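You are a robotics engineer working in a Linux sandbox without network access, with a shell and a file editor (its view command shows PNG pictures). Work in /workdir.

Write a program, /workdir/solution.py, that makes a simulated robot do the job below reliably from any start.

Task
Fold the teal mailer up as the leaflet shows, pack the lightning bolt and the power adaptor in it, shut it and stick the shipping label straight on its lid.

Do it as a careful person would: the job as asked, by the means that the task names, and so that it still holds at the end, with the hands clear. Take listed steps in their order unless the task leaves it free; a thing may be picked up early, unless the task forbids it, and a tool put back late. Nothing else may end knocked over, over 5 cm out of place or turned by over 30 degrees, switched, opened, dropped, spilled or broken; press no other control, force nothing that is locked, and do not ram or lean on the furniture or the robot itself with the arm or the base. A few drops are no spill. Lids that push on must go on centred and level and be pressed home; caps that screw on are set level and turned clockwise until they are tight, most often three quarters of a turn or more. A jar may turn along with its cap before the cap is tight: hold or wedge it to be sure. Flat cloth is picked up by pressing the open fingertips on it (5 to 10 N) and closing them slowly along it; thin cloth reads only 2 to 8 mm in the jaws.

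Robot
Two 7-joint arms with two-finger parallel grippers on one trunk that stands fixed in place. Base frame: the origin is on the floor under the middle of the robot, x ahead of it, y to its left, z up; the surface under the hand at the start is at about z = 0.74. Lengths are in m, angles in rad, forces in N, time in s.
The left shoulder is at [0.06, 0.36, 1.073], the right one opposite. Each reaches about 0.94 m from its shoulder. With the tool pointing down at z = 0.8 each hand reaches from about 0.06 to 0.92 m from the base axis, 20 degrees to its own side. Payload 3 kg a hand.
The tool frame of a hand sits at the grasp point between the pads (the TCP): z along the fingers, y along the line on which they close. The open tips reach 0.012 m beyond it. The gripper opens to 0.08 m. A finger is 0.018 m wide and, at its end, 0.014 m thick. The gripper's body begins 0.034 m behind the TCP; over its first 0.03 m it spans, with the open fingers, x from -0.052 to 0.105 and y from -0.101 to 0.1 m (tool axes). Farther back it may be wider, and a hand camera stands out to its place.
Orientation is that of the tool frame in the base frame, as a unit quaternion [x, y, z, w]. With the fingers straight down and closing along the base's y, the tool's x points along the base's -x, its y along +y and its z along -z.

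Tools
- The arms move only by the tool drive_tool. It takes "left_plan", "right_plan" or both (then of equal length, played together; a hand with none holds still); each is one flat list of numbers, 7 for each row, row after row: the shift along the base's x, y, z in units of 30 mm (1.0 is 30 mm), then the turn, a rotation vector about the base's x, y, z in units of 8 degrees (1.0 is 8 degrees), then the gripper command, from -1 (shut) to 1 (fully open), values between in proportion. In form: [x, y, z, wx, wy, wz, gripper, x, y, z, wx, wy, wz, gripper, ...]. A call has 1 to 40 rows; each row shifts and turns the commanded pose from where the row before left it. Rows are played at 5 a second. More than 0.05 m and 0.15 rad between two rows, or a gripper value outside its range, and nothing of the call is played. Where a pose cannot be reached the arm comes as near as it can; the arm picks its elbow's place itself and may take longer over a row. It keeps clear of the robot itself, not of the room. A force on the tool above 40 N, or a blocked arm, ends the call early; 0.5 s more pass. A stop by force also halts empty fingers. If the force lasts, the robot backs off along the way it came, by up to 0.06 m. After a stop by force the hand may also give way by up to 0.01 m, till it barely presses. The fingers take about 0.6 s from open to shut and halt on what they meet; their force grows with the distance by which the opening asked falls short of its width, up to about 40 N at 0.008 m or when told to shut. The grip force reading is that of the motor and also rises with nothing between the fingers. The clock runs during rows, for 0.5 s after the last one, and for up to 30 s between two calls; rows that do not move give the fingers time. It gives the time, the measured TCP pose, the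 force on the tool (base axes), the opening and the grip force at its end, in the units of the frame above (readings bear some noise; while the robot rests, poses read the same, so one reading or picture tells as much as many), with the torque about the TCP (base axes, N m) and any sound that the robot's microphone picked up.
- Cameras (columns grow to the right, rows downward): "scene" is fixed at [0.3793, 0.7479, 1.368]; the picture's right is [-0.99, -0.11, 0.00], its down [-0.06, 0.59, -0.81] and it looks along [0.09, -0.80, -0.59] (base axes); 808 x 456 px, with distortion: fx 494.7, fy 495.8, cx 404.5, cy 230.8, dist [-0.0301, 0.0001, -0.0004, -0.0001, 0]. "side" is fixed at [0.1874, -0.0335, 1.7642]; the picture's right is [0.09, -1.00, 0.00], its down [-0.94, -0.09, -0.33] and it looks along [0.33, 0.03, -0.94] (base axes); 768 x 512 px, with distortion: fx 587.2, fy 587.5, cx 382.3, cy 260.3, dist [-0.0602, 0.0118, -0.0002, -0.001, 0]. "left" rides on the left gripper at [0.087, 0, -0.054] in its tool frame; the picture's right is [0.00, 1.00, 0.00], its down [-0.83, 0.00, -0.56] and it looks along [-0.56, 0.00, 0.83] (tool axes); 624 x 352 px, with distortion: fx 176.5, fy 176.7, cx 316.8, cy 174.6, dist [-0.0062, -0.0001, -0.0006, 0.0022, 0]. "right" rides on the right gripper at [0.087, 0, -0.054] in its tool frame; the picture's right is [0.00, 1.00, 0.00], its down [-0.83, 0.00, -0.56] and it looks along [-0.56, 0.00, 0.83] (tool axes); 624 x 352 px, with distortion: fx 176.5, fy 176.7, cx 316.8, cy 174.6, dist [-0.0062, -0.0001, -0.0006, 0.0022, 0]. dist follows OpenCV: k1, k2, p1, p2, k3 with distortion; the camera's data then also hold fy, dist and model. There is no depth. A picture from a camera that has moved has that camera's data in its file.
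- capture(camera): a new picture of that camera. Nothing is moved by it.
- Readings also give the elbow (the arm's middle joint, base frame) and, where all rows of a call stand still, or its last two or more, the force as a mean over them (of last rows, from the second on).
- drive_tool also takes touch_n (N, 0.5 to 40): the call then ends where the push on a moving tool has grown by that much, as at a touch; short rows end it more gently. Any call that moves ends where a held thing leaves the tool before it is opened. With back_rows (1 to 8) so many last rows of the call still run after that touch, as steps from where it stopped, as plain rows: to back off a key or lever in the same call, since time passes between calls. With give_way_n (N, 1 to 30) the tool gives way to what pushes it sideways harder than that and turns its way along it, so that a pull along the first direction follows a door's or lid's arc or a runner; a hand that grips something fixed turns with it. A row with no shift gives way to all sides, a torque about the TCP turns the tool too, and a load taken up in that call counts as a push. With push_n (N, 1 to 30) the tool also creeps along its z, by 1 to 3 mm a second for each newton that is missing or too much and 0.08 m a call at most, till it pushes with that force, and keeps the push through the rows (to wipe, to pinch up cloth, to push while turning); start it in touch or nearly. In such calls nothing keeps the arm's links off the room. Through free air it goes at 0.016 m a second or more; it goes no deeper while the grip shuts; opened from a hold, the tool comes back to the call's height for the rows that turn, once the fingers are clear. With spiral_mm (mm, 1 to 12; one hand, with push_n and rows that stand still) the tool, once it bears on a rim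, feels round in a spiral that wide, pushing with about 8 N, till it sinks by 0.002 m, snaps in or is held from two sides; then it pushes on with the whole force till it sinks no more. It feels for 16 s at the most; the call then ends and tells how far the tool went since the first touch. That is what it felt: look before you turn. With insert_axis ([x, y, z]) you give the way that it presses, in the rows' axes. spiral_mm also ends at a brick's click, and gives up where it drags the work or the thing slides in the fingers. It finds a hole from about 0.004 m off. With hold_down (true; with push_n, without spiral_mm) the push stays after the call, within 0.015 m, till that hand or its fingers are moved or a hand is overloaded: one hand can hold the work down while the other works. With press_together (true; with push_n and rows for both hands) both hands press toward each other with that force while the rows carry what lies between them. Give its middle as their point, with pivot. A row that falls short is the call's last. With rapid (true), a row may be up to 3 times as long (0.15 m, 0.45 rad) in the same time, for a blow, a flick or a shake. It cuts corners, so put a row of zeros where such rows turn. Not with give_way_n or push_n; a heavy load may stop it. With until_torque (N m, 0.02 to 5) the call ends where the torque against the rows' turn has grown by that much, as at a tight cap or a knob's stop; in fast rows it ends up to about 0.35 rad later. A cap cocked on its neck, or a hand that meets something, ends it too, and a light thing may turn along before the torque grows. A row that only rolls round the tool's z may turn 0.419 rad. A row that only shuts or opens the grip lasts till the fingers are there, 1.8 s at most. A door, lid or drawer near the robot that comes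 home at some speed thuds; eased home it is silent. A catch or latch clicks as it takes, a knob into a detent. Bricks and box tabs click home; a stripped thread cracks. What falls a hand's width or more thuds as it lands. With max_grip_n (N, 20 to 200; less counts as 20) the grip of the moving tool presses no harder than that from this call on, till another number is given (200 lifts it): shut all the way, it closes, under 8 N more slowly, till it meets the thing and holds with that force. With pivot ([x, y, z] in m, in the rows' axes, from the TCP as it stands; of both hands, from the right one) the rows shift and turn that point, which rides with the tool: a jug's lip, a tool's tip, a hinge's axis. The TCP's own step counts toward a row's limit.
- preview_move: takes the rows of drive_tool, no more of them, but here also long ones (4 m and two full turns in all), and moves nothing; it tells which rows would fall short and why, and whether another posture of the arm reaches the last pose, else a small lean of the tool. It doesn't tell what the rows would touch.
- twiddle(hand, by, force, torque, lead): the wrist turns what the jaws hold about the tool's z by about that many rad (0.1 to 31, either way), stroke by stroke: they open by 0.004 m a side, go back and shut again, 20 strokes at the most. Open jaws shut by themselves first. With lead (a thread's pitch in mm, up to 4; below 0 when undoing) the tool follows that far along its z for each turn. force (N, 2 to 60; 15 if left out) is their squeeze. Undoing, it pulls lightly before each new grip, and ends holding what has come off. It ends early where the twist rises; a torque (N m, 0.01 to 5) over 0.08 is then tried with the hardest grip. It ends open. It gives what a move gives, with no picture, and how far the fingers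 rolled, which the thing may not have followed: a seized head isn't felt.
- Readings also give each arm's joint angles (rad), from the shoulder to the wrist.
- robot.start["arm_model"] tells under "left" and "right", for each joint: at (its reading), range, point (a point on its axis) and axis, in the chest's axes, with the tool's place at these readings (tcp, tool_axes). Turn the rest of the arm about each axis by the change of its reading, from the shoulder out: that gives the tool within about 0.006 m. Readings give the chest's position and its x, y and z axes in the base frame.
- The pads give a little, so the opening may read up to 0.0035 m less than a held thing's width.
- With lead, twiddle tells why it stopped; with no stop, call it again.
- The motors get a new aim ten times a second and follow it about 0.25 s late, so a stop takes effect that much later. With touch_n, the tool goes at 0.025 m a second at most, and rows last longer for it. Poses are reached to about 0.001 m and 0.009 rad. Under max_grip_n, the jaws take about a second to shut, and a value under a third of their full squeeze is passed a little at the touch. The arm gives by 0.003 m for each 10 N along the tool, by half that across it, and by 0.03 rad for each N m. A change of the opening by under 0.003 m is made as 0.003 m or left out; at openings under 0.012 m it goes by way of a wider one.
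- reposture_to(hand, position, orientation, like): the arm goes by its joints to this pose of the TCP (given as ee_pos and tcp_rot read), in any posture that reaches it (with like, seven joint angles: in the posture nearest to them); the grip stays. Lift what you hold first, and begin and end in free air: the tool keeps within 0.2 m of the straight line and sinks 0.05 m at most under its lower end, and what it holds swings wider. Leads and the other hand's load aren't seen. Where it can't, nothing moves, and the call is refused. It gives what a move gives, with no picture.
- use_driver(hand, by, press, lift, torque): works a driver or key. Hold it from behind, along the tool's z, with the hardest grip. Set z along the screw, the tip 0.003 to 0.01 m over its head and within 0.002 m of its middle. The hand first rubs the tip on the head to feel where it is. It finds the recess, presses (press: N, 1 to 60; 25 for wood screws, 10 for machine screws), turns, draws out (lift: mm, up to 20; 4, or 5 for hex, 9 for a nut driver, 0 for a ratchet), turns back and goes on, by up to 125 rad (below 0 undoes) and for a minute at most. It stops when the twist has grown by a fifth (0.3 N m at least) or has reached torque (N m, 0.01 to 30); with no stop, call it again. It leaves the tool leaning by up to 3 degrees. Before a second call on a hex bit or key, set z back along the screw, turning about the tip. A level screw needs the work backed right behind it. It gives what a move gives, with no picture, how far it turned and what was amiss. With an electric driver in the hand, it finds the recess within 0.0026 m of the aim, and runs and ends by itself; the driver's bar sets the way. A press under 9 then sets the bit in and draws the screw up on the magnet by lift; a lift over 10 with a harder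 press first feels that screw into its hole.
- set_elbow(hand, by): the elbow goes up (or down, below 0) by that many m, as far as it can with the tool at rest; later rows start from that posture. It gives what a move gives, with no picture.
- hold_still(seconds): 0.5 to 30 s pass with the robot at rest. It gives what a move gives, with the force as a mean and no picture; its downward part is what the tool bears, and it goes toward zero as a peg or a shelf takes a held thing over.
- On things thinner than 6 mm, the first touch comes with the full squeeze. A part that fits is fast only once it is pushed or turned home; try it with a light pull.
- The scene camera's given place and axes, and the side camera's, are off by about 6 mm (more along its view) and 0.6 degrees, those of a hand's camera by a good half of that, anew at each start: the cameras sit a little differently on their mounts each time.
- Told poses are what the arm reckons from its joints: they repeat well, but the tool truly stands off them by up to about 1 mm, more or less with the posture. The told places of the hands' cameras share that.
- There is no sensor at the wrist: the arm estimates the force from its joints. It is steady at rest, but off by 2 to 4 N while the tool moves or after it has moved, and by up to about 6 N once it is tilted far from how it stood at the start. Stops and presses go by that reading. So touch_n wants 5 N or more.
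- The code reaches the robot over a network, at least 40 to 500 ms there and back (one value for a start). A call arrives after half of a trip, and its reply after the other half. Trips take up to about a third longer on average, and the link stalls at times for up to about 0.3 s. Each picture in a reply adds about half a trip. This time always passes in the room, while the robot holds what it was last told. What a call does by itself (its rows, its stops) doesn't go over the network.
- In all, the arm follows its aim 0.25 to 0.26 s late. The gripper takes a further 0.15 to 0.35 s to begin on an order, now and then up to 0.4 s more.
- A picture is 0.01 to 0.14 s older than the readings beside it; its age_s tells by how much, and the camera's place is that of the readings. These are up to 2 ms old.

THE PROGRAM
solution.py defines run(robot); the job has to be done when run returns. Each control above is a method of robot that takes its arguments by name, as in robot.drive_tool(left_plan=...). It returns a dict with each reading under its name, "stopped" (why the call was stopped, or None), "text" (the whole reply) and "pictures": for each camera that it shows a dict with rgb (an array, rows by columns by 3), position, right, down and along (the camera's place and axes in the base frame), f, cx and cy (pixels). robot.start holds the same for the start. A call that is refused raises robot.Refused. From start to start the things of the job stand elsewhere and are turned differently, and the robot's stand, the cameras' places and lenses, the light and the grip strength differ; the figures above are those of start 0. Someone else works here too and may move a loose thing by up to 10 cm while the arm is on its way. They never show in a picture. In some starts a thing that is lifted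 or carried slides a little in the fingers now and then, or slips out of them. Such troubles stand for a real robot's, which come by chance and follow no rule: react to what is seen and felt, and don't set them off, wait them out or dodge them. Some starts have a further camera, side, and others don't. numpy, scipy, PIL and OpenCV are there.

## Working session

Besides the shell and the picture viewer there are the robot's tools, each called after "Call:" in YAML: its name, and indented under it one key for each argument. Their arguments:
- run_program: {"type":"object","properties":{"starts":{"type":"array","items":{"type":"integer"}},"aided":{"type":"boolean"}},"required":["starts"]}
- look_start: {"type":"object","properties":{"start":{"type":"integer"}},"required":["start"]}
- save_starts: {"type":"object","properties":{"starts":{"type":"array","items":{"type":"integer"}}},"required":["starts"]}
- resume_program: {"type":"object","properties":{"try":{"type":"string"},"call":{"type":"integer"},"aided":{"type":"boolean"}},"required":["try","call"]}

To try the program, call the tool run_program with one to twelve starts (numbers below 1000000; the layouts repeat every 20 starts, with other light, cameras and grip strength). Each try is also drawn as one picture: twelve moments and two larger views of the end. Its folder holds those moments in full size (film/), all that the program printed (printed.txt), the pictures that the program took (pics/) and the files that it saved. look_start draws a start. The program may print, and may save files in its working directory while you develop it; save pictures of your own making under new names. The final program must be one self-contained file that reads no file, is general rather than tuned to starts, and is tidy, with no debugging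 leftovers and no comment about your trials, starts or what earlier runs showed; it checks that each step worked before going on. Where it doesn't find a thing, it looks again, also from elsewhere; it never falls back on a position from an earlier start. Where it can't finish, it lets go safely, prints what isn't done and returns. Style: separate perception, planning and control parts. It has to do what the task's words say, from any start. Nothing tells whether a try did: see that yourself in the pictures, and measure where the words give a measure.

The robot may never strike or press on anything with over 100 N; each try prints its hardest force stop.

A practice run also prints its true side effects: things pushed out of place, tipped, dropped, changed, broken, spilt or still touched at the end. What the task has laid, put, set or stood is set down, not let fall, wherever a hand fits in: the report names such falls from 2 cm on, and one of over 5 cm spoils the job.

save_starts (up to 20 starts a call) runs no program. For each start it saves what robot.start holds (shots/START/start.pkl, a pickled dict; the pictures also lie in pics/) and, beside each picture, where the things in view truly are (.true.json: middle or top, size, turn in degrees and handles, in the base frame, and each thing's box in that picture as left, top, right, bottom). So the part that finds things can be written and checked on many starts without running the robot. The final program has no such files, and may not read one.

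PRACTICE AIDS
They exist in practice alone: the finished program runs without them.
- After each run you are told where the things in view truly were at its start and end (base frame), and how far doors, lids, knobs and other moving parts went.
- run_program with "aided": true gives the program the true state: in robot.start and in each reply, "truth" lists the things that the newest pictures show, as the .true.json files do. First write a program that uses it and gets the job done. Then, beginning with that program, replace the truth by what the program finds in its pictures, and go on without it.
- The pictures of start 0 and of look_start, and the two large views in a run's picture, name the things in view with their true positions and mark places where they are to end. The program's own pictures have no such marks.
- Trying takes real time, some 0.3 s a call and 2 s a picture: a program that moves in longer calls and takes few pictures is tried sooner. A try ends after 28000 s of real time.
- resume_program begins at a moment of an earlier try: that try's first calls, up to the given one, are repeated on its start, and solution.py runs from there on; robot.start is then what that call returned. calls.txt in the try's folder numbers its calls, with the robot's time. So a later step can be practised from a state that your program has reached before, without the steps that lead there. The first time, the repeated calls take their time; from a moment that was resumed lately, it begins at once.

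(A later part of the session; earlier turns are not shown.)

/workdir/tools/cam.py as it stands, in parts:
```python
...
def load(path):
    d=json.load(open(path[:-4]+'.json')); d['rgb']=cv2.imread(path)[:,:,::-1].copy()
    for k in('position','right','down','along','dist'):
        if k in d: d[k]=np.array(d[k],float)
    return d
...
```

```bash
cd /workdir; cat src/dev.py src/true.py src/m1.py; cat tools/dry.py; cat tools/arm.py tools/cam.py tools/lay.py tools/tl.py p.sh
```

```text
np.set_printoptions(precision=1, suppress=True, linewidth=250)
import pickle
NAMES={'front wall':'front','back wall':'back','lid':'lid','tuck flap':'tuck'}
for _s in('left','right'): NAMES.update({f'{_s} front ear':f'{_s} front ear',f'{_s} back ear':f'{_s} back ear',f'{_s} outer wall':f'{_s} outer',f'{_s} wall top':f'{_s} top',f'{_s} inner wall':f'{_s} inner',f'{_s} lid wing':f'{_s} wing'})
TRUTH={}; LOG=[]; LOOKS=[]; LASTDBG=[]
def take(r):
    for t in r.get('truth',[]): TRUTH[t['name'].replace('teal mailer ','')]=t
def true_angles(): return {v:TRUTH[k]['now'] for k,v in NAMES.items() if k in TRUTH}
def true_place(n,z=TABLE):
    t=TRUTH[n]; return Place([t['centre'][0]*1000,t['centre'][1]*1000,z],t['yaw'])
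def dbg(job,name,*hands):
    a=job.arms; B=job.box or Place([0,0,0],0); out=f"{a.reply['clock']:.0f} #{len(LOG)} {name}:"
    for h in hands:
        p=a.measured(h); out+=f" {h[0]}{B.local(p.pos)} w{p.width:.1f} F{a.force(h)@B.axes} J{a.joints(h)}"
    m=TRUTH.get('teal mailer')
    if m and hands: out+=f" box{B.local(np.array(m['centre'])*1000).round()} {m['yaw']:.0f}/{m['tilt']}"
    out+=''.join(' <'+l[:40]+'>' for l in a.reply['text'].split('\n') if 'heard' in l)
    if hands: out+=' '+' '.join(f"{''.join(w[0] for w in n.split())}={v:.0f}" for n,v in sorted(true_angles().items()) if abs(v)>1.5)
    open('dbg.txt','a').write(out+'\n'); LASTDBG[:]=LASTDBG[-1:]+[out]
class Spy:
    def __init__(s,robot): s.robot=robot; LOG.append(('start',{},{x:v for x,v in robot.start.items() if x not in('pictures','truth')})); take(robot.start)
    def __getattr__(s,n):
        f=getattr(s.robot,n)
        if not callable(f) or n in('Refused',): return f
        def g(**k):
            t=time.time(); r=f(**k); take(r); LOG.append((n,k,{'real':time.time()-t,**{x:v for x,v in r.items() if x not in('pictures','truth')}})); return r
        return g
def why(r):
    return ' | '.join(l for l in r['text'].split('\n') if not l.startswith(('left_','right_','chest','clock')) or 'joint' in l)[:700]
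EDGES=dict(zip([(535,75),(474,33),(487,-149),(500,-37),(519,4),(540,-7),(457,-13),(513,171),(462,110),(474,78),(324,5),(566,16),(636,-5),(335,-46),(344,-38),(540,119),(423,2),(439,71),(549,-8),(592,-34)],[300,300,250,350,350,400,350,300,300,300,200,400,400,200,250,400,300,250,400,350]))
class Eyes:
    def __init__(s,arms): s.arms=arms
    def shoot(s,tag,cams):
        pics={}
        for c in cams:
            r=s.arms.robot.capture(camera=c); p=dict(r['pictures'][c]); p['rgb']=cv2.imencode('.png',p['rgb'])[1]; pics[c]=p
        LOOKS.append(dict(tag=tag,pics=pics,truth=dict(TRUTH),reply={x:v for x,v in r.items() if x not in('pictures','truth')}))
    def survey(s):
        s.shoot('survey',('left','right','scene','side')); box=true_place('teal mailer')
        edge=min(EDGES.items(),key=lambda e:np.linalg.norm(box.origin[:2]-e[0]))[1]
        s.end={(324,5):490,(439,71):600,(535,75):550}.get(min(EDGES,key=lambda e:np.linalg.norm(box.origin[:2]-e)),440); s.edge=edge; return box,s.places(),edge
    def bare(s,P,item):
        o=[i for i in ITEMS if i is not item][0]
        return P[:,0].min()>s.edge+20 and P[:,0].max()<s.edge+455 and P[:,1].max()<s.end-15 and gap(P,true_place('teal mailer'),[(-227,227,-60,60),(-141,141,-120,230),(-80,80,0,285)])>20 and gap(P,true_place(o.name),[(-o.size[0]/2,o.size[0]/2,-o.size[1]/2,o.size[1]/2)])>40
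    def places(s):
        return {n:true_place(n,z) for n,z in(('lightning bolt',TABLE),('power adaptor',TABLE),('shipping label',815)) if n in TRUTH}
    def mailer(s,box,angles,tag):
        s.shoot(tag,('left','right','scene','side') if tag.startswith('after') else ('left',) if tag.split(' ')[0] in('item','moved','held','packed') else ('left','right'))
        return true_place('teal mailer'),true_angles()
FIRST,LAST=0,99
def run(robot):
    job=Job(Spy(robot))
    try:
        if FIRST==0: job.survey()
        else:
            job.eyes.shoot('resume',('side','scene')); job.box=true_place('teal mailer'); job.angles=true_angles(); job.places=job.eyes.places(); job.site=job.box
        for i,(name,step) in enumerate(job.steps()):
            if not FIRST<=i<=LAST: continue
            dbg(job,f'==== {i} {name} box {job.box.origin} {job.box.yaw}','left','right')
            n=len(LOG); step()
            if len(LOG)>n: job.look('after '+name); job.places=job.eyes.places()
        dbg(job,'end','left','right')
    except (Trouble,robot.Refused) as e:
        print('TROUBLE',name,e); dbg(job,'TROUBLE '+str(e)+why(job.arms.reply),'left','right')
    finally:
        pickle.dump(LOG,open('log.pkl','wb')); pickle.dump(LOOKS,open('looks.pkl','wb'))
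import sys,pickle,numpy as np
sys.path.insert(0,'/workdir/tools')
from arm import spheres,apart
from lay import layout
exec(open('/workdir/tools/chk.py').read())
for f in('plan','ctl','job'): exec(open(f'/workdir/src/{f}.py').read())
np.set_printoptions(precision=1,suppress=True,linewidth=200)
EDGE=[300,300,250,350,350,400,350,300,300,300,200,400,400,200,250,400,300,250,400,350]
REC=[]; PH=['']; MARK=['']
def dbg(j,name,*a): MARK[0]=str(name)
class Rob:
    start=pickle.load(open('/workdir/shots/16/start.pkl','rb'))
    class Refused(Exception): pass
RR={h:Reach(Rob.start,h) for h in SIDE}
class Arms(Arms):
    def __init__(s,r):
        super().__init__(r); s.q={h:np.array(r.start[h+'_joint angles']) for h in SIDE}; s.push=0
    def move(s,paths,step=45.0,turn=7.5,loose=False,**o):
        T={h:s.track(h,p,step,turn) for h,p in paths.items()}; n=max(map(len,T.values()))
        line=sys._getframe(1)
        while line.f_code.co_name in('go','go_both','grip','pinch','press','hold_down','let_up','touch','both'): line=line.f_back
        for i in range(1,n):
            miss={}
            for h,t in T.items():
                if i<len(t): s.q[h],miss[h]=RR[h].solve(t[i],s.q[h]); s.told[h]=t[i]
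            REC.append((PH[0],f'{line.f_code.co_name[:9]}:{line.f_lineno}',dict(s.q),dict(s.told),miss))
        s.clicks+=1
    def touch(s,h,by): s.move({h:[shifted(s.told[h],by*.45)]}); return s.told[h]
    def measured(s,h): return s.told[h] if hasattr(s,'told') else super().measured(h)
    def pinch(s,h,*a,**k): s.grip(h,0)
    def hold_down(s,h,f=0): pass
    def force(s,h): return s.push+np.array([0,0,20.])
    def wait(s,t): pass
    def fly(s,h,p,like): s.told[h]=p; s.q[h],m=RR[h].solve(p,like); REC.append((PH[0],'fly',dict(s.q),dict(s.told),{h:m}))
    def joints(s,h): return s.q[h]
def report(rec=None,only=False):
    by={}
    for ph,at,q,told,miss in rec or REC:
        m=by.setdefault(ph,{})
        def low(k,v,extra=''):
            if k not in m or v<m[k][0]: m[k]=(v,at+extra)
        g,n=apart(RR,q['left'],q['right'],told['left'].width,told['right'].width); low('arms',g,' '+n)
        for h in miss:
            Rh=RR[h]; room=np.minimum(q[h]-Rh.low,Rh.high-q[h]); low(h[0]+'lim',room.min()-10*miss[h]*(miss[h]>2e-3),f' J{room.argmin()+1}')
            pos,rot,P,A=Rh.forward(q[h]); J=np.vstack([np.cross(A,(pos-P)/300).T,A.T]); low(h[0]+'sv',np.linalg.svd(J)[1][-1])
            S,N=spheres(Rh,q[h],h); k=[i for i,n in enumerate(N) if n in('elbow','fore','l6') and S[i,0]>150]
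            if k: low(h[0]+'low',(S[k,2]-S[k,3]).min()-TABLE)
    lim={'arms':30,'lim':.15,'sv':.1,'low':90}
    for ph,m in by.items():
        bad=[f'{k}={v:.{0 if abs(v)>3 else 2}f}@{at}' for k,(v,at) in m.items() if v<lim[k if k=='arms' else k[1:]]]
        if bad or not only: print(f'  {ph}:',*bad)
def height_map(site,phases):
    xs=np.arange(-420,421,30); ys=np.arange(390,-271,-30); M=np.full((len(ys),len(xs)),999.)
    for ph,at,q,told,miss in REC:
        if ph not in phases: continue
        for h in miss:
            P=site.local(np.vstack(list(cloud(told[h]).values())))
            ix=np.round((P[:,0]+420)/30).astype(int); iy=np.round((390-P[:,1])/30).astype(int); ok=(ix>=0)&(ix<len(xs))&(iy>=0)&(iy<len(ys))
            np.minimum.at(M,(iy[ok],ix[ok]),P[ok,2])
    print('    '+''.join(f'{x:5d}' for x in xs))
    for y,r in zip(ys,M):
        if r.min()<100: print(f'{y:4d}'+''.join(f'{v:5.0f}' if v<100 else '    .' for v in r))
class Eyes:
    def __init__(s,a): pass
    def mailer(s,b,a,t=''): return b,a
    def places(s): return s.job.places
def make(i):
    L=layout(i); j=Job(Rob()); j.eyes.job=j
    j.places={n:Place((x,y,815 if n==LABEL else TABLE),a) for n,(x,y,a) in L.items()}; j.box=j.places.pop('teal mailer'); j.angles={'front':60,'back':58}
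    return j
def postures(h,pose,step=.2):
    Rh=RR[h]; out=[]
    for seed in(Arms.ELBOW_UP,):
        q0,m=Rh.solve(pose,seed)
        for sg in(1,-1):
            q=q0; last=None; L=[]
            for _ in range(40):
                pos,rot,P,A=Rh.forward(q); n=np.linalg.svd(np.vstack([np.cross(A,(pos-P)/300).T,A.T]))[2][-1]
                n=n*np.sign(n@last) if last is not None else n*sg*np.sign(n[2]); last=n
                q,m=Rh.solve(pose,q+step*n)
                if m>2e-3 or np.minimum(q-Rh.low,Rh.high-q).min()<.05: break
                L.append(q)
            out=out+L if sg<0 else L[::-1]+[q0]
    return out
def score(h,q,path):
    Rh=RR[h]; lim=sv=low=9e9; Q=[]; wl=ws=''
    for at,p in path:
        q,m=Rh.solve(p,q); Q.append(q); room=np.minimum(q-Rh.low,Rh.high-q); r=room.min()-10*m*(m>2e-3)
        if r<lim: lim,wl=r,f'{at} J{room.argmin()+1}'
        pos,rot,P,A=Rh.forward(q); s=np.linalg.svd(np.vstack([np.cross(A,(pos-P)/300).T,A.T]))[1][-1]
        if s<sv: sv,ws=s,at
        low=min(low,min([P[k,2]-70-TABLE for k in(3,4) if P[k,0]>120]+[999]))
        if lim<-1: break
    return lim,sv,low,wl,ws,Q
def swivel(h,q):
    pos,rot,P,A=RR[h].forward(q); a=P[4]-P[0]; a/=np.linalg.norm(a); up=UP-a*a[2]; up/=np.linalg.norm(up); out=np.cross(up,a)*-SIDE[h]; e=P[3]-P[0]
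    return np.degrees(np.arctan2(e@out,e@up))
def at_swivel(h,pose,psi,tries=60):
    rng=np.random.default_rng(0); Rh=RR[h]; out=[]
    for k in range(tries):
        q,m=Rh.solve(pose,rng.uniform(Rh.low,Rh.high)*[.8,.8,.8,0,.8,.6,.8]+[0,0,0,2.3,0,0,0])
        if m<2e-3 and np.minimum(q-Rh.low,Rh.high-q).min()>.1 and all(np.abs(q-o).max()>.25 for o in out): out.append(q)
    return sorted(out,key=lambda q:swivel(h,q))
def table(h,rec,tries=150,other=True,minlim=0.05):
    rec=[r for r in rec if h in r[4]]; path=[(at,t[h]) for _,at,q,t,m in rec]; o='left' if h=='right' else 'right'
    for q in at_swivel(h,path[0][1],0,tries):
        lim,sv,low,wl,ws,Q=score(h,q,path)
        if lim<minlim or abs(swivel(h,q))>125: continue
        g=min((apart(RR,*((x,r[2][o]) if h=='left' else (r[2][o],x)),r[3]['left'].width,r[3]['right'].width)+(r[1],) for x,r in zip(Q[::2],rec[::2])))
        print(f'{swivel(h,q):4.0f}',q,f'lim {lim:.2f} {wl} sv {sv:.2f} {ws} low {low:.0f} arms {g[0]:.0f} {g[1]} {g[2]} -> {swivel(h,Q[-1]):.0f}',Q[-1])
def walk(h,pose,seed,step=.15,n=14):
    Rh=RR[h]; q0,m=Rh.solve(pose,seed); out=[q0]
    for sg in(1,-1):
        q=q0; last=None
        for _ in range(n):
            pos,rot,P,A=Rh.forward(q); v=np.linalg.svd(np.vstack([np.cross(A,(pos-P)/300).T,A.T]))[2][-1]
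            v=v*np.sign(v@last) if last is not None else v*sg; last=v
            q,m=Rh.solve(pose,q+step*v)
            if m>2e-3 or np.minimum(q-Rh.low,Rh.high-q).min()<.05: break
            out.append(q)
    return sorted(out,key=lambda q:swivel(h,q))
def scan(h,rec,start,seeds,minlim=0,step=.15):
    rec=[r for r in rec if h in r[4]]; path=[(at,t[h]) for _,at,q,t,m in rec]; o='left' if h=='right' else 'right'
    for seed in seeds:
      for q in walk(h,start,seed,step):
        lim,sv,low,wl,ws,Q=score(h,q,path)
        if lim<minlim: continue
        g=min((apart(RR,*((x,r[2][o]) if h=='left' else (r[2][o],x)),r[3]['left'].width,r[3]['right'].width)+(r[1],) for x,r in zip(Q[::2],rec[::2])))
        print(f'{swivel(h,q):4.0f}',q,f'lim {lim:.2f} {wl} sv {sv:.2f} {ws} low {low:.0f} arms {g[0]:.0f} {g[1]} {g[2]} -> {swivel(h,Q[-1]):.0f}')
def ease(Rh,q):
    pos,rot,P,A=Rh.forward(q); J=np.vstack([np.cross(A,(pos-P)/300).T,A.T])*np.clip(np.minimum(q-Rh.low,Rh.high-q)/.4,0,1)
    return np.linalg.svd(J)[1][-1]
def trial(h,q,path):
    Rh=RR[h]; best=(9,''); Q=[]
    for at,p in path:
        q,m=Rh.solve(p,q); Q.append(q); best=min(best,(ease(Rh,q)-10*m*(m>2e-3),at))
        if best[0]<-.3: break
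    return best,Q
def report(rec=None,only=False):
    by={}
    for ph,at,q,told,miss in rec or REC:
        m=by.setdefault(ph,{})
        def low(k,v,extra=''):
            if k not in m or v<m[k][0]: m[k]=(v,at+extra)
        g,n=apart(RR,q['left'],q['right'],told['left'].width,told['right'].width); low('arms',g,' '+n)
        for h in miss:
            Rh=RR[h]; room=np.minimum(q[h]-Rh.low,Rh.high-q[h]); low(h[0]+'ease',ease(Rh,q[h])-10*miss[h]*(miss[h]>2e-3),f' J{room.argmin()+1}:{room.min():.2f}')
            low(h[0]+'fold',3.04-q[h][3])
            S,N=spheres(Rh,q[h],h); k=[i for i,n in enumerate(N) if n in('elbow','fore','l6') and S[i,0]>150]
            if k: low(h[0]+'low',(S[k,2]-S[k,3]).min()-TABLE)
    lim={'arms':30,'ease':.15,'fold':.14,'low':90}
    for ph,m in by.items():
        bad=[f'{k}={v:.{0 if abs(v)>3 else 2}f}@{at}' for k,(v,at) in m.items() if v<lim[k if k=='arms' else k[1:]] and 'cam-cam' not in at]
        if bad or not only: print(f'  {ph}:',*bad)
OUT=[-1.3,1.35,1.9,2.4,-1.0,1.3,-0.5]; OUT2=[1.7,-1.3,-1.2,2.4,-1.0,1.3,-0.5]; UPP=Arms.ELBOW_UP
import sys,pickle,glob,numpy as np
from scipy.spatial.distance import cdist
def spheres(Rh,q,hand,width=0):
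    pos,rot,P,A=Rh.forward(q); S=[]; N=[]
    w=P[4]; fore=A[4]*np.sign(A[4]@(P[3]-w)); j6=A[5]*(-1 if hand=='left' else 1)*SGN[hand]
    def add(n,c,r): S.append([*c,r]); N.append(n)
    for t in(-55,0,55): add('elbow',P[3]+t*A[3],60)
    for t in(.2,.4,.6,.8,1): add('upper',P[0]+(P[2]-P[0])*t,62)
    for d,o,r in((370,0,58),(320,0,58),(270,0,58),(220,15,58),(170,50,48),(120,75,42),(60,85,42),(0,85,46)): add('fore',w+fore*d+j6*o,r)
    z=rot[:,2]; f=P[6]; top=f-107*z
    for t in(-15,25): add('l6',w+j6*t,48)
    add('l6',(w+top)/2,48)
    for d in(-10,25,60,90): add('l7',top+d*z,45)
    for y in(-80,-40,0,40,80):
        add('palm',pos+rot@(0,y,-55),22); add('palm',pos+rot@(0,y*.95,-80),30)
    for c,r in(((92,0,-65),24),((55,0,-76),14),((-38,0,-62),20)): add('cam',pos+rot@c,r)
    for s in(-1,1):
        add('fing',pos+rot@(0,s*(width/2+7),3),10); add('fing',pos+rot@(0,s*(width/2+12),-20),14)
    return np.array(S),N
SGN={'left':1,'right':1}
def apart(R,ql,qr,wl=0,wr=0):
    a,na=spheres(R['left'],ql,'left',wl); b,nb=spheres(R['right'],qr,'right',wr)
    D=cdist(a[:,:3],b[:,:3])-a[:,3:]-b[:,3]; i,j=np.unravel_index(D.argmin(),D.shape); return D[i,j],na[i]+'-'+nb[j]
if __name__=='__main__':
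    for f in('geo','card','plan'): exec(open(f'/workdir/src/{f}.py').read())
    np.set_printoptions(precision=2,suppress=True,linewidth=200)
    st=pickle.load(open('/workdir/shots/16/start.pkl','rb')); R={h:Reach(st,h) for h in SIDE}
    print({h:R[h].axes[5] for h in R})
    for d in sorted(glob.glob('/workdir/runs/06[3-9]*')):
        try: L=pickle.load(open(d+'/log.pkl','rb'))
        except Exception: continue
        out=[]
        for i,(n,k,r) in enumerate(L):
            if 'left_ee_pos' not in r: continue
            g,nm=apart(R,np.array(r['left_joint angles']),np.array(r['right_joint angles']),r['left_grip_width']*1000,r['right_grip_width']*1000)
            ref='other arm' in r.get('text','')
            if ref or g<42: out.append(f"{i}{'!' if ref else ''}:{g:.0f}{nm}")
        print(d[-11:],*out[:14])
import json,cv2,numpy as np
def load(path):
    d=json.load(open(path[:-4]+'.json')); d['rgb']=cv2.imread(path)[:,:,::-1].copy()
    for k in('position','right','down','along','dist'):
        if k in d: d[k]=np.array(d[k],float)
    return d
def project(c,P):
    d=np.asarray(P,float)-c['position']; z=d@c['along']; x=d@c['right']/z; y=d@c['down']/z
    k1,k2,p1,p2,k3=c.get('dist',np.zeros(5)); r=x*x+y*y; g=1+k1*r+k2*r*r+k3*r**3
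    u=x*g+2*p1*x*y+p2*(r+2*x*x); v=y*g+p1*(r+2*y*y)+2*p2*x*y
    return np.stack([c['f']*u+c['cx'],c.get('fy',c['f'])*v+c['cy']],-1),z
def ortho(c,origin,ex,ey,xr,yr,res):
    xs=np.arange(xr[0],xr[1],res); ys=np.arange(yr[1],yr[0],-res)
    X,Y=np.meshgrid(xs,ys); P=np.array(origin)+X[...,None]*np.array(ex)+Y[...,None]*np.array(ey)
    uv,z=project(c,P); uv[z<=0]=-1e4
    return cv2.remap(c['rgb'],uv[...,0].astype(np.float32),uv[...,1].astype(np.float32),cv2.INTER_CUBIC)
import json,glob,numpy as np
def layout(i):
    T={}
    for f in glob.glob(f'/workdir/shots/{i}/pics/*.true.json'):
        for t in json.load(open(f))['things']: T[t['name']]=t
    return {n:(t['centre'][0]*1000,t['centre'][1]*1000,t['yaw']) for n,t in T.items() if n in('teal mailer','lightning bolt','power adaptor','shipping label')}
import sys,pickle,glob,numpy as np
np.set_printoptions(precision=1,suppress=True,linewidth=200)
d=sys.argv[1] if sys.argv[1]!='-' else sorted(glob.glob('/workdir/runs/*'))[-1]
L=pickle.load(open(d+'/log.pkl','rb')); a,b=int(sys.argv[2]),int(sys.argv[3]); last=None
for i,(n,k,r) in enumerate(L):
    if 'left_ee_pos' not in r: continue
    if a<=i<=b:
        hs=[h for h in('left','right') if h+'_plan' in k or k.get('hand')==h]
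        o={x:(len(v)//7 if 'plan' in x else np.array(v) if x=='like' else v) for x,v in k.items() if x not in('position','orientation','hand')}
        print(i,round(r['clock']),n[:6],*[f'{x[:6]}={v}' for x,v in o.items()],*[f"{h[0]}{(np.array(r[h+'_ee_pos'])*1000).round()} F{np.array(r[h+'_contact_force'])} w{r[h+'_grip_width']*1000:.1f} J{np.array(r[h+'_joint angles'])}" for h in hs],(r.get('stopped') or '')[:90])
#!/bin/bash
cd /workdir; cat ${1:-$(ls -d runs/* | tail -1)}/dbg.txt | cut -c1-${2:-220}
```

```bash
cd /workdir; ls runs | tail -30; cat runs/069_start19/dbg.txt | cut -c1-260 | head -120
```

```text
052_start16
053_start16
054_start16
055_start16
056_start16
057_start16
058_start16
059_start16
060_start16
061_start16
062_start16
063_start16
064_start16
065_start16
066_start16
067_start16
068_start0
068_start10
068_start12
068_start17
068_start19
068_start4
069_start0
069_start10
069_start12
069_start16
069_start17
069_start19
069_start2
069_start5
6 #9 site [425.  10. 740.] edge 350:
6 #9 ==== 0 clear box [592. -34. 740.] 7.0: l[ 21.8 183.3 331.3] w0.0 F[-0.   1.3 -0.3] J[ 0.4  0.  -0.1  2.1  0.5  1.  -1.5] r[ -23.1 -184.   330.9] w0.0 F[-2.6  1.3  1.6] J[ 0.5 -0.  -0.3  2.1  0.4  1.  -1.7] box[0. 0. 1.] 7/0 
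6 #9 power adaptor to [600. 320. 740.] -90.0:
14 #13 gripped: l[-96.5 385.   23.2] w37.4 F[ 1.1  0.3 -1. ] J[ 0.1  0.4 -0.2  2.7 -0.6  0.   1.3] box[0. 0. 1.] 7/0 
26 #23 ==== 1 front box [592. -34. 740.] 7.0: l[ 22.7 183.4 331.3] w0.0 F[ 0.3  1.5 -1.3] J[-0.1  0.   0.4  2.1  0.4  1.  -1.5] r[ -23.  -184.1  331. ] w0.0 F[-1.5  0.3  1.7] J[ 0.5 -0.  -0.3  2.1  0.4  1.  -1.6] box[0. 0. 1.] 7/0 
38 #31 in: r[  27.9 -130.1   12.2] w0.0 F[ -2.4 -11.1   4.8] J[ 0.5  0.7 -0.2  1.9  0.2  0.5 -1.5] l[ 1.4 18.1 17.3] w40.3 F[-2.9  7.4 13.4] J[ 0.2  0.8  0.4  2.   0.3  0.1 -1.1] box[ 1. -2.  1.] 8/0 
41 #32 top: r[  27.8 -108.8   60.3] w0.0 F[-4.6 -9.9  4.5] J[ 0.5  0.6 -0.2  2.   0.2  0.6 -1.4] l[ 1.5 18.3 17.3] w40.3 F[-2.7  7.9 13.2] J[ 0.3  0.8  0.4  2.   0.3  0.1 -1.1] box[ 1. -1.  1.] 8/0 f=47
50 #35 over: r[ 28.1 -52.8  61.3] w0.0 F[-1.2 -3.2  2.7] J[ 0.4  0.6  0.1  1.9  0.4  0.5 -1.6] l[ 1.9 17.6 17.3] w40.3 F[-1.8  6.2 12.9] J[ 0.2  0.8  0.4  2.   0.3  0.1 -1.1] box[ 2. -2.  1.] 8/0 f=111
56 #42 ==== 2 back box [593. -36. 740.] 8.0: l[ 25.4 185.2 330.6] w0.0 F[-0.3  0.5 -0.8] J[-0.1  0.   0.4  2.1  0.4  1.  -1.5] r[ -26.9 -180.   329.6] w0.0 F[-2.   1.6  2.3] J[ 0.4 -0.  -0.2  2.1  0.4  1.  -1.6] box[0. 0. 2.] 8/0 f=62
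56 #42 carry right (60, 0) [-0.9  1.5  1.7  1.8 -1.1  1.3 -2.4]:
80 #51 carried: r[ 60.4 -94.1  27.8] w2.8 F[-0.9 -0.6  1.5] J[-1.5  0.5  2.5  2.6 -1.2  1.   0.2] box[ 0.  3. -2.] -90/17 f=33
98 #58 125: r[ 60.5 -95.1  27.5] w2.8 F[-0.9 -3.  -0.9] J[-1.5  0.5  2.5  2.7 -1.2  1.   0.2] l[-116.1  -21.6  114.7] w2.4 F[-6.6  3.9 -1. ] J[-0.1 -0.2  0.2  2.6  1.6  1.6 -2.7] box[-1.  0.  2.] -90/12 f=39
113 #65 laid: r[  60.2 -103.3  120.3] w29.7 F[-0.8 -0.4 -0.4] J[-1.6 -0.   2.4  2.7 -1.2  0.3  0.4] l[-478.8  -45.   340.5] w0.0 F[-0.3  0.9 -0.2] J[-0.5 -0.7  0.1  2.7  0.1  1.1 -2. ] box[0. 2. 1.] -90/0 b=57 f=62
122 #72 ==== 3 walls box [427.  10. 740.] -90.0: l[-184.3   -2.2  330.3] w0.0 F[-0.9 -1.2 -0.8] J[-0.1 -0.5  0.4  2.6  0.7  1.1 -1.7] r[184.4  -1.8 330.3] w0.0 F[-0.5 -1.1  1.4] J[ 0.3 -0.5  0.   2.6  0.5  0.9 -1.5] box[0. 0. 1.] -90/0 b=57 f=62
142 #81 over: l[-202.4    0.3   14.9] w79.8 F[-2.3 -3.4 18.7] J[-0.1  0.4  0.3  2.6 -0.8  0.2 -0.6] r[30.6 22.3 44.8] w0.0 F[2.3 5.  6.8] J[ 0.5  0.5  0.2  2.2  0.1  0.7 -2.6] box[-0. -3.  1.] -91/0 b=143 f=61 lbe=-14 l=4 rbe=-14 t=-13
161 #85 over: l[-202.     1.6   14.9] w79.8 F[ 1.  -0.1 17. ] J[-0.1  0.4  0.3  2.6 -0.8  0.2 -0.6] r[ 30.5 -18.5  46.8] w0.0 F[ 1.7 -5.4  7.1] J[ 0.4  0.4  0.3  2.4 -0.4  0.3  1. ] box[0. 5. 1.] -89/0 b=79 f=143 lfe=-13 l=3 rfe=-13 t=-13
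171 #93 ==== 4 left side box [431.  10. 740.] -89.0: l[-185.3   -1.4  330.4] w0.0 F[-1.3 -0.1 -1.3] J[-0.2 -0.6  0.4  2.6  0.7  1.1 -1.7] r[185.1  -6.3 330.6] w0.0 F[ 0.8 -1.6  0.6] J[ 0.6 -0.5 -0.3  2.6  0.3  0.9 -1.4] box[0. 0. 2.] -89/0 b=79 f=82 l=3 t=-13
176 #98 holding: r[ 64.7 -60.9  53.7] w2.8 F[-1.3 -0.8  2.8] J[ 1.4  0.4 -0.5  2.5  1.9  0.4 -2.5] box[0. 0. 1.] -89/0 b=78 f=85 l=3 t=-13
186 #100 dwell: l[-66.3 -75.8  50.4] w79.8 F[-1.9  1.6  0.3] J[-0.1  0.4  0.7  2.6 -0.8  0.3 -0.2] box[-0. -1.  2.] -89/0 b=74 f=85 lfe=144 l=3 t=-13
199 #102 dwell: l[-112.    31.7   45. ] w79.4 F[-1.8 -1.5 -0.8] J[-1.   1.5  1.3  2.4 -1.9  1.3  1.8] box[0. 0. 2.] -89/0 b=69 f=85 lbe=154 lfe=83 l=3 t=-13
214 #111 ears: l[-286.2   -7.4  144.8] w0.0 F[-0.9 -0.8 -1.5] J[-1.9  1.4  1.4  2.7 -1.2  1.  -0.9] box[-0. -1.  2.] -89/0 b=76 f=85 lbe=87 lfe=83 l=3 t=-13
224 #115 raised: l[-116.5   -8.   103.3] w0.0 F[-2.3 -0.1 -1.3] J[-1.3  1.3  1.3  2.6 -1.5  0.7  1.3] box[0. 0. 2.] -89/0 b=75 f=85 lbe=88 lfe=89 li=4 lo=85 lt=5 l=3 ri=5 t=-13
232 #116 rolled: l[-85.4   3.1  47.6] w19.2 F[ 7.4 -4.1 24.2] J[-0.8  1.2  1.3  2.4 -1.5  1.1  1.5] box[0. 1. 1.] -90/0 b=76 f=85 lbe=89 lfe=90 li=112 lo=90 lt=48 l=3 ri=5 t=-13
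236 #117 8.4: l[-87.8   3.1  45.5] w14.0 F[ 2.4 -5.4 20.1] J[-0.8  1.2  1.3  2.4 -1.5  1.1  1.5] box[0. 1. 1.] -90/0 b=78 f=84 lbe=90 lfe=90 li=116 lo=90 lt=53 l=3 ri=5 t=-13
239 #118 open: l[-87.    3.7  35.9] w19.2 F[ 3.  -3.6 19. ] J[-0.8  1.2  1.2  2.4 -1.5  1.1  1.5] box[-2.  0.  1.] -89/0 b=79 f=84 lbe=89 lfe=89 li=114 lo=90 lt=51 l=3 ri=5 t=-13
246 #121 8.0: l[-90.3   4.2  34.9] w9.5 F[-1.7 -3.5 21.6] J[-0.8  1.2  1.2  2.4 -1.5  1.1  1.5] box[-1.  1.  1.] -89/0 b=81 f=84 lbe=90 lfe=90 li=120 lo=90 lt=59 l=3 ri=5 t=-13
249 #122 open: l[-89.4   4.5  34.1] w15.4 F[-0.9 -4.  22.5] J[-0.8  1.2  1.2  2.4 -1.5  1.1  1.5] box[-1.  1.  1.] -89/0 b=82 f=84 lbe=90 lfe=90 li=107 lo=90 lt=68 l=3 ri=5 t=-13
255 #125 8.8: l[-89.2   5.   33.7] w9.8 F[-6.3 -2.8 24.2] J[-0.8  1.2  1.2  2.4 -1.5  1.1  1.5] box[0. 0. 2.] -89/0 b=83 f=85 lbe=90 lfe=90 li=107 lo=90 lt=72 l=3 ri=5 t=-13
258 #126 open: l[-88.1   5.1  32.5] w15.0 F[-0.  -0.6 20.2] J[-0.8  1.2  1.2  2.4 -1.5  1.   1.5] box[0. 0. 1.] -89/0 <heard: click, click> b=84 f=85 lbe=90 lfe=90 li=98 lo=90 lt=82 l=3 ri=5 t=-13
277 #138 ==== 5 right side box [429.  11. 740.] -89.0: l[-183.3    5.1  329.7] w0.0 F[-1.4 -0.7 -0.9] J[ 0.5 -0.5 -0.2  2.6  0.4  0.9 -1.5] r[186.4  -1.7 330.5] w0.0 F[-0.4 -0.7  1.3] J[ 0.6 -0.5 -0.2  2.6  0.3  0.9 -1.4] box[0. 0. 1.] -89/0 b=88 f=87 lbe=90 l
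282 #143 holding: l[-64.5 -61.4  53.4] w2.8 F[-1.5 -1.   0. ] J[ 1.2  0.3 -0.3  2.6  1.9  0.3 -2.6] box[ 1. -0.  4.] -89/2 b=88 f=87 lbe=90 lfe=90 li=91 lo=90 lt=88 t=-13
291 #145 dwell: r[ 66.9 -74.6  50.7] w80.0 F[ 1.7 -1.4  0.9] J[ 0.6  0.3  0.2  2.6 -0.2  0.2 -0.6] box[ 1. -0.  4.] -89/2 b=88 f=87 lbe=90 lfe=90 li=91 lo=90 lt=88 rfe=145 t=-13
305 #147 dwell: r[112.1  15.2  43.9] w80.0 F[-0.7 -2.5  1.7] J[-0.9  1.5  1.3  2.6 -2.2  1.4  1.9] box[1. 1. 4.] -89/3 b=88 f=88 lbe=90 lfe=90 li=91 lo=90 lt=88 rbe=151 rfe=84 t=-13
312 #152 ears: r[284.3  -8.6 145.4] w0.0 F[-1.3 -0.4  2.1] J[-1.8  1.5  1.4  2.7 -1.2  1.  -0.9] box[ 1. -0.  4.] -89/3 b=89 f=88 lbe=90 lfe=90 li=91 lo=90 lt=88 rbe=86 rfe=84 t=-13
322 #156 raised: r[115.3  -8.8 103.6] w0.0 F[ 1.7 -1.5  2.8] J[-1.2  1.3  1.3  2.6 -1.5  0.7  1.3] box[0. 0. 5.] -89/3 b=89 f=88 lbe=90 lfe=90 li=91 lo=90 lt=88 rbe=89 rfe=89 ri=4 ro=86 rt=5 t=-13
330 #157 rolled: r[85.1  2.6 45.7] w19.2 F[-6.1 -2.9 19.5] J[-0.7  1.2  1.3  2.4 -1.5  1.1  1.5] box[0. 1. 1.] -88/0 b=89 f=86 lbe=90 lfe=90 li=91 lo=90 lt=88 rbe=90 rfe=90 ri=62 ro=90 rt=98 t=-13
335 #158 8.4: r[86.1  2.6 45.8] w18.5 F[-0.4 -6.3 23.2] J[-0.7  1.2  1.3  2.4 -1.5  1.1  1.5] box[0. 1. 1.] -88/0 b=89 f=85 lbe=90 lfe=90 li=91 lo=90 lt=88 rbe=89 rfe=89 ri=66 ro=89 rt=96 t=-13
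337 #159 open: r[86.   2.7 45.8] w18.5 F[-1.7 -6.  23.4] J[-0.7  1.2  1.3  2.4 -1.5  1.1  1.5] box[0. 1. 1.] -88/0 b=89 f=85 lbe=90 lfe=90 li=91 lo=90 lt=88 rbe=89 rfe=89 ri=67 ro=89 rt=95 t=-13
344 #162 8.0: r[87.5  2.7 46.2] w16.8 F[ 1.5 -8.9 21.5] J[-0.7  1.2  1.2  2.4 -1.5  1.1  1.5] box[2. 2. 1.] -89/0 b=89 f=85 lbe=90 lfe=90 li=91 lo=90 lt=88 rbe=90 rfe=90 ri=80 ro=90 rt=84 t=-13
346 #163 open: r[87.9  3.2 44.7] w17.8 F[-0.6 -8.7 21.8] J[-0.7  1.2  1.2  2.4 -1.5  1.1  1.5] box[2. 2. 1.] -89/0 b=89 f=85 lbe=90 lfe=90 li=91 lo=90 lt=88 rbe=90 rfe=89 ri=78 ro=89 rt=87 t=-13
354 #166 8.8: r[89.3  4.1 43.5] w13.3 F[-0.7 -7.3 22.5] J[-0.7  1.2  1.2  2.4 -1.5  1.   1.5] box[2. 2. 1.] -88/0 b=89 f=85 lbe=90 lfe=90 li=91 lo=90 lt=88 rbe=90 rfe=90 ri=101 ro=90 rt=72 t=-13
356 #167 open: r[89.2  4.7 32.8] w16.8 F[ 0.3 -5.2 21.7] J[-0.7  1.2  1.2  2.3 -1.5  1.   1.5] box[ 2. -0.  1.] -89/0 b=89 f=85 lbe=90 lfe=90 li=91 lo=90 lt=88 rbe=89 rfe=89 ri=94 ro=89 rt=76 t=-13
362 #170 7.6: r[91.   4.7 33.5] w10.1 F[ 5.  -5.2 21.5] J[-0.7  1.2  1.2  2.3 -1.5  1.   1.5] box[ 1. -0.  1.] -89/0 b=89 f=85 lbe=90 lfe=90 li=91 lo=90 lt=88 rbe=90 rfe=90 ri=109 ro=90 rt=69 t=-13
365 #171 open: r[90.3  5.1 33.1] w15.0 F[ 3.2 -4.5 23. ] J[-0.7  1.2  1.2  2.3 -1.5  1.   1.5] box[ 1. -0.  1.] -89/0 b=89 f=85 lbe=90 lfe=90 li=91 lo=90 lt=88 rbe=90 rfe=90 ri=109 ro=90 rt=69 t=-13
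371 #174 8.4: r[89.8  4.5 31.3] w9.8 F[ 7.8 -3.7 21.5] J[-0.7  1.1  1.2  2.3 -1.5  1.   1.5] box[0. 0. 2.] -89/0 <heard: click, click> b=89 f=86 lbe=90 lfe=90 li=91 lo=90 lt=88 rbe=90 rfe=90 ri=92 ro=90 rt=89 t=-13
374 #175 open: r[88.9  4.4 31.2] w14.7 F[ 6.2 -3.3 21.4] J[-0.7  1.2  1.2  2.3 -1.5  1.   1.5] box[0. 0. 1.] -89/0 b=89 f=86 lbe=90 lfe=90 li=91 lo=90 lt=88 rbe=90 rfe=90 ri=90 ro=90 rt=90 t=-13
392 #187 ==== 6 bolt box [427.   9. 740.] -89.0: l[-187.2    5.1  330.5] w0.0 F[-0.5  0.6 -2.1] J[ 0.4 -0.5 -0.1  2.6  0.4  0.9 -1.5] r[183.5  -1.3 330.1] w0.0 F[-1.  -1.2  2.3] J[ 0.5 -0.5 -0.1  2.6  0.4  0.9 -1.4] box[0. 0. 1.] -89/0 b=89 f=89 lbe=90 lfe=90 
399 #191 gripped: l[-371.3  296.9   18.1] w0.0 F[ 0.4  1.4 -2. ] J[ 0.1  0.8 -0.1  1.8  0.3  0.5 -0.5] box[0. 0. 1.] -89/0 b=89 f=89 lbe=90 lfe=90 li=91 lo=90 lt=88 l=2 rbe=90 rfe=90 ri=90 ro=90 rt=89 t=-13
408 #195 low: l[-20.6   0.9  36.5] w0.0 F[ 0.6 -0.4 -0.9] J[ 1.1  0.5 -0.3  2.4  0.4  0.2  0.1] box[0. 0. 1.] -89/0 b=89 f=89 lbe=90 lfe=90 li=91 lo=90 lt=88 l=2 rbe=90 rfe=90 ri=90 ro=90 rt=89 t=-13
420 #206 ==== 7 adaptor box [427.   9. 740.] -89.0: l[-185.     3.2  330.3] w0.0 F[-1.   0.5 -1.2] J[ 0.4 -0.5 -0.1  2.6  0.4  0.9 -1.5] r[184.9  -3.1 330.2] w0.0 F[-0.3 -1.7  2.6] J[ 0.5 -0.5 -0.1  2.6  0.4  0.9 -1.4] box[0. 0. 1.] -89/0 b=89 f=89 lbe=90 lfe=
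426 #210 gripped: l[-308.8  179.6   21.7] w37.4 F[-1.7 -0.2  0.6] J[ 0.1  0.6 -0.   2.2  0.4  0.4 -1.8] box[0. 0. 1.] -89/0 b=89 f=89 lbe=90 lfe=90 li=91 lo=90 lt=88 l=2 rbe=90 rfe=90 ri=90 ro=90 rt=89 t=-13
436 #214 low: l[41.  -5.3 36.5] w37.4 F[ 0.1 -0.  -0.4] J[ 0.6  0.5  0.2  2.3 -0.6  0.3  1.3] box[0. 0. 1.] -89/0 b=89 f=89 lbe=90 lfe=90 li=91 lo=90 lt=88 l=2 rbe=90 rfe=90 ri=90 ro=90 rt=89 t=-13
444 #223 ==== 8 left flaps box [426.   5. 740.] -89.0: l[-188.2    4.5  330.5] w0.0 F[-0.9 -1.2 -1.8] J[ 0.9 -0.6 -0.6  2.6  0.1  0.9 -1.2] r[181.8  -2.1 330.3] w0.0 F[-0.7 -2.6  1.2] J[ 0.5 -0.5 -0.1  2.6  0.4  0.9 -1.4] box[0. 0. 1.] -89/0 b=89 f=89 lbe=90 l
470 #232 tuck: l[-63.6  15.3 147.8] w2.4 F[-1.3 -4.2 -1. ] J[ 1.1  0.6 -0.8  2.6  2.1  2.  -1.9] r[  49.  -102.5   74.2] w79.8 F[ 2.5 -1.7 21.1] J[-1.2 -0.3  2.3  2.6  0.8  0.3 -1.2] box[ 1. 10.  3.] -92/1 b=90 f=91 lbe=90 lfe=90 li=92 lo=90 lt=88 lw=-29 l=9 r
504 #244 wing: l[-83.8  -2.9 135.3] w44.8 F[-2.  -1.  -1.2] J[ 1.9  0.2 -1.3  2.6  2.1  0.7 -2.4] r[  48.2 -103.1   74. ] w79.8 F[ 1.3 -3.9 21.6] J[-1.2 -0.3  2.3  2.6  0.7  0.3 -1.2] box[3. 4. 1.] -88/0 b=90 f=91 lbe=90 lfe=90 li=92 lo=90 lt=88 lw=96 l=2 rbe=
518 #254 ==== 9 right flap box [430.   2. 740.] -88.0: l[-188.1    1.9  330. ] w0.0 F[-0.5  0.8 -0.8] J[ 0.3 -0.5 -0.   2.6  0.4  0.9 -1.5] r[181.5  -9.7 330. ] w0.0 F[-1.4 -1.8  1.5] J[-0.2 -0.5  0.5  2.6  0.7  1.1 -1.7] box[0. 0. 1.] -88/0 b=90 f=91 lbe=90 l
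545 #265 wing: r[ 84.7  -2.1 135.1] w45.8 F[ 3.  -1.1  3. ] J[ 2.1  0.6 -1.4  2.7  2.1  1.  -2.3] l[ -49.4 -103.2   73.3] w79.4 F[-2.5 -1.8 22.7] J[-1.  -0.5  2.1  2.6  1.   0.4 -1.4] box[1. 2. 2.] -87/0 b=90 f=91 lbe=90 lfe=90 li=92 lo=90 lt=88 lw=53 l=2 rbe=
563 #277 ==== 10 wings box [432.   1. 740.] -87.0: l[-185.7    7.5  329.6] w0.0 F[-1.  -0.8 -1.4] J[ 0.5 -0.5 -0.1  2.6  0.4  0.9 -1.5] r[183.6 -13.  329.6] w0.0 F[-1.4  0.1  1.7] J[ 0.5 -0.5 -0.1  2.6  0.4  0.9 -1.4] box[0. 0. 1.] -87/0 b=90 f=91 lbe=90 lfe=9
579 #280 flat: l[-70.4  48.3 139.6] w12.3 F[-6.1 -2.5 -2.6] J[ 0.5  0.4 -0.2  2.4  1.8  1.4  0.3] r[ 68.6  46.7 140.7] w12.3 F[ 0.3 -0.5  3.9] J[ 0.4  0.4 -0.2  2.4  1.7  1.4  0.4] box[-10.  -3.   1.] -88/0 b=90 f=91 lbe=90 lfe=90 li=92 lo=90 lt=88 lw=165 rbe=
591 #286 ==== 11 shut box [433.  16. 740.] -88.0: l[-171.1    3.6  328.7] w0.0 F[-0.9 -1.2 -1.5] J[ 0.5 -0.5 -0.1  2.6  0.4  0.9 -1.5] r[198.8  -9.6 330. ] w0.0 F[-0.  -1.3  1.6] J[ 0.5 -0.5 -0.1  2.6  0.4  0.9 -1.4] box[0. 0. 1.] -88/0 b=90 f=91 lbe=90 lfe=90
604 #289 tucked: r[ -2.2 -14.5  90.7] w68.6 F[ 0.2 -3.1  8.4] J[ 1.   0.3 -0.2  2.4 -0.2  0.3 -0.6] box[-0. -3.  1.] -88/0 b=91 f=90 lbe=90 lfe=90 li=92 lo=90 lt=87 lw=95 l=59 rbe=90 rfe=90 ri=90 ro=90 rt=89 rw=88 t=116
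606 #290 down: r[ -2.5 -19.8  85.2] w80.0 F[ 2.2 -0.9 11.7] J[ 0.8  0.4 -0.   2.3  0.1  0.5 -0.9] box[-1. -6.  1.] -88/0 b=91 f=90 lbe=90 lfe=90 li=92 lo=90 lt=87 lw=95 l=81 rbe=90 rfe=90 ri=91 ro=90 rt=89 rw=89 t=98
610 #292 pressed: r[ -1.4 -36.9  73.5] w0.0 F[ 2.8 -2.6 10.3] J[ 0.9  0.4 -0.1  2.4  0.   0.4 -0.8] box[-0. 15.  1.] -89/0 b=91 f=90 lbe=90 lfe=90 li=92 lo=90 lt=87 lw=95 l=92 rbe=90 rfe=90 ri=91 ro=90 rt=89 rw=89 t=88
615 #298 ==== 12 label box [448.  17. 740.] -89.0: l[-185.9  -13.9  328.6] w0.0 F[-1.3 -0.4 -1.1] J[ 0.5 -0.5 -0.2  2.6  0.4  0.9 -1.5] r[185.8 -18.6 330. ] w0.0 F[-1.8 -2.9  1.6] J[ 0.8 -0.5 -0.4  2.6  0.2  0.9 -1.3] box[0. 0. 1.] -89/0 b=91 f=90 lbe=90 lfe=9
624 #306 at label: r[363.8 118.2  94.9] w54.2 F[-2.  -0.5  2.2] J[ 2.1 -0.6 -2.2  2.4 -2.8  0.5  0.8] box[0. 0. 1.] -89/0 b=91 f=90 lbe=90 lfe=90 li=92 lo=90 lt=87 lw=95 l=92 rbe=90 rfe=90 ri=91 ro=90 rt=89 rw=89 t=88
641 #313 laid: r[ 22.1 -38.6  91.5] w0.3 F[-2.5 -0.4  2.3] J[ 2.8 -0.8 -1.9  2.5 -2.2  1.3  0.8] box[0. 0. 1.] -89/0 b=91 f=90 lbe=90 lfe=90 li=92 lo=90 lt=87 lw=95 l=92 rbe=90 rfe=90 ri=91 ro=90 rt=89 rw=89 t=88
648 #315 pinned: r[ 22.5 -37.9  90.9] w0.3 F[-2.4  1.1 -0.7] J[ 2.8 -0.8 -1.9  2.5 -2.2  1.3  0.8] l[22.6 27.  79.4] w0.0 F[-3.1 -2.9 10.5] J[ 0.7  0.5 -0.   2.   0.3  0.8 -2.6] box[0. 0. 1.] -89/0 b=91 f=90 lbe=90 lfe=90 li=93 lo=90 lt=87 lw=95 l=92 rbe=90 rf
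655 #317 TROUBLE the right hand fell short of its poseleft_joint angles: [0.73, 0.504, -0.047, 2.042, 0.265, 0.812, -2.642] | right_joint angles: [2.503, -0.747, -1.557, 2.738, -1.99, 1.332, 0.778] | right hand out of reach, approached as far as the arm can: r
```

```bash
cd /workdir; cat > /tmp/a.py <<'E'
import pickle,numpy as np,cv2
L=pickle.load(open('runs/069_start19/looks.pkl','rb'))
for i,l in enumerate(L):
    T=l['truth']
    print(i,l['tag'],list(l['pics']),*[f"{n[:5]}{(np.array(T[n]['centre'])*1000).round()} {T[n]['yaw']}" for n in('lightning bolt','power adaptor') if n in T])
E
python3 /tmp/a.py | cut -c1-170; ls runs/069_start19
```

```text
0 survey ['left', 'right', 'scene', 'side'] light[719. 385. 748.] 137.0 power[450. 338. 751.] -143.0
1  ['left', 'right'] light[719. 385. 748.] 137.0 power[450. 338. 751.] -143.0
2 item power adaptor ['left'] light[719. 385. 748.] 137.0 power[450. 338. 751.] -143.0
3 moved power adaptor ['left'] light[719. 385. 748.] 137.0 power[601. 320. 751.] 90.0
4 after clear ['left', 'right', 'scene', 'side'] light[719. 385. 748.] 137.0 power[601. 320. 751.] 90.0
5 hover ['left', 'right'] light[719. 385. 748.] 137.0 power[601. 320. 751.] 90.0
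6 after front ['left', 'right', 'scene', 'side'] light[719. 385. 748.] 137.0 power[601. 320. 751.] 90.0
7 hover ['left', 'right'] light[719. 385. 748.] 137.0 power[601. 320. 751.] 90.0
8 hanging ['left', 'right'] light[719. 385. 748.] 137.0 power[601. 320. 751.] 90.0
9 after back ['left', 'right', 'scene', 'side'] light[719. 385. 748.] 137.0 power[601. 320. 751.] 90.0
10 hover ['left', 'right'] light[719. 385. 748.] 137.0 power[601. 320. 751.] 90.0
11 after walls ['left', 'right', 'scene', 'side'] light[719. 385. 748.] 137.0 power[601. 320. 751.] 90.0
12 hover ['left', 'right'] light[719. 385. 748.] 137.0 power[601. 320. 751.] 90.0
13 ears ['left', 'right'] light[719. 385. 748.] 137.0 power[601. 320. 751.] 90.0
14 after left side ['left', 'right', 'scene', 'side'] light[719. 385. 748.] 137.0 power[601. 320. 751.] 90.0
15 hover ['left', 'right'] light[719. 385. 748.] 137.0 power[601. 320. 751.] 90.0
16 ears ['left', 'right'] light[719. 385. 748.] 137.0 power[601. 320. 751.] 90.0
17 after right side ['left', 'right', 'scene', 'side'] light[719. 385. 748.] 137.0 power[601. 320. 751.] 90.0
18 item lightning bolt ['left'] light[719. 385. 748.] 137.0 power[601. 320. 751.] 90.0
19 held lightning bolt ['left'] light[638. 431. 748.] 136.0 power[601. 320. 751.] 90.0
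20 packed lightning bolt ['left'] light[638. 431. 748.] 136.0 power[601. 320. 751.] 90.0
21 after bolt ['left', 'right', 'scene', 'side'] light[638. 431. 748.] 136.0 power[601. 320. 751.] 90.0
22 item power adaptor ['left'] light[638. 431. 748.] 136.0 power[601. 320. 751.] 90.0
23 held power adaptor ['left'] light[638. 431. 748.] 136.0 power[374. -33. 871.] -179.0
24 packed power adaptor ['left'] light[638. 431. 748.] 136.0 power[424. -32. 754.] -179.0
25 after adaptor ['left', 'right', 'scene', 'side'] light[638. 431. 748.] 136.0 power[424. -32. 754.] -179.0
26 hover ['left', 'right'] light[638. 431. 748.] 136.0 power[424. -32. 754.] -179.0
27 after left flaps ['left', 'right', 'scene', 'side'] light[638. 431. 748.] 136.0 power[427. -35. 754.] -179.0
28 hover ['left', 'right'] light[638. 431. 748.] 136.0 power[427. -35. 754.] -179.0
29 after right flap ['left', 'right', 'scene', 'side'] light[638. 431. 748.] 136.0 power[430. -35. 754.] -178.0
30 after wings ['left', 'right', 'scene', 'side'] light[638. 431. 748.] 136.0 power[432. -21. 754.] -179.0
31 after shut ['left', 'right', 'scene', 'side'] light[638. 431. 748.] 136.0 power[438. -20. 754.] -179.0
32 label high ['left', 'right'] light[638. 431. 748.] 136.0 power[438. -20. 754.] -179.0
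33 label near ['left', 'right'] light[638. 431. 748.] 136.0 power[438. -20. 754.] -179.0
34 label held ['left', 'right'] light[638. 431. 748.] 136.0 power[438. -20. 754.] -179.0
calls.txt
dbg.txt
film
film.png
log.pkl
looks.pkl
pics
printed.txt
solution.py
```

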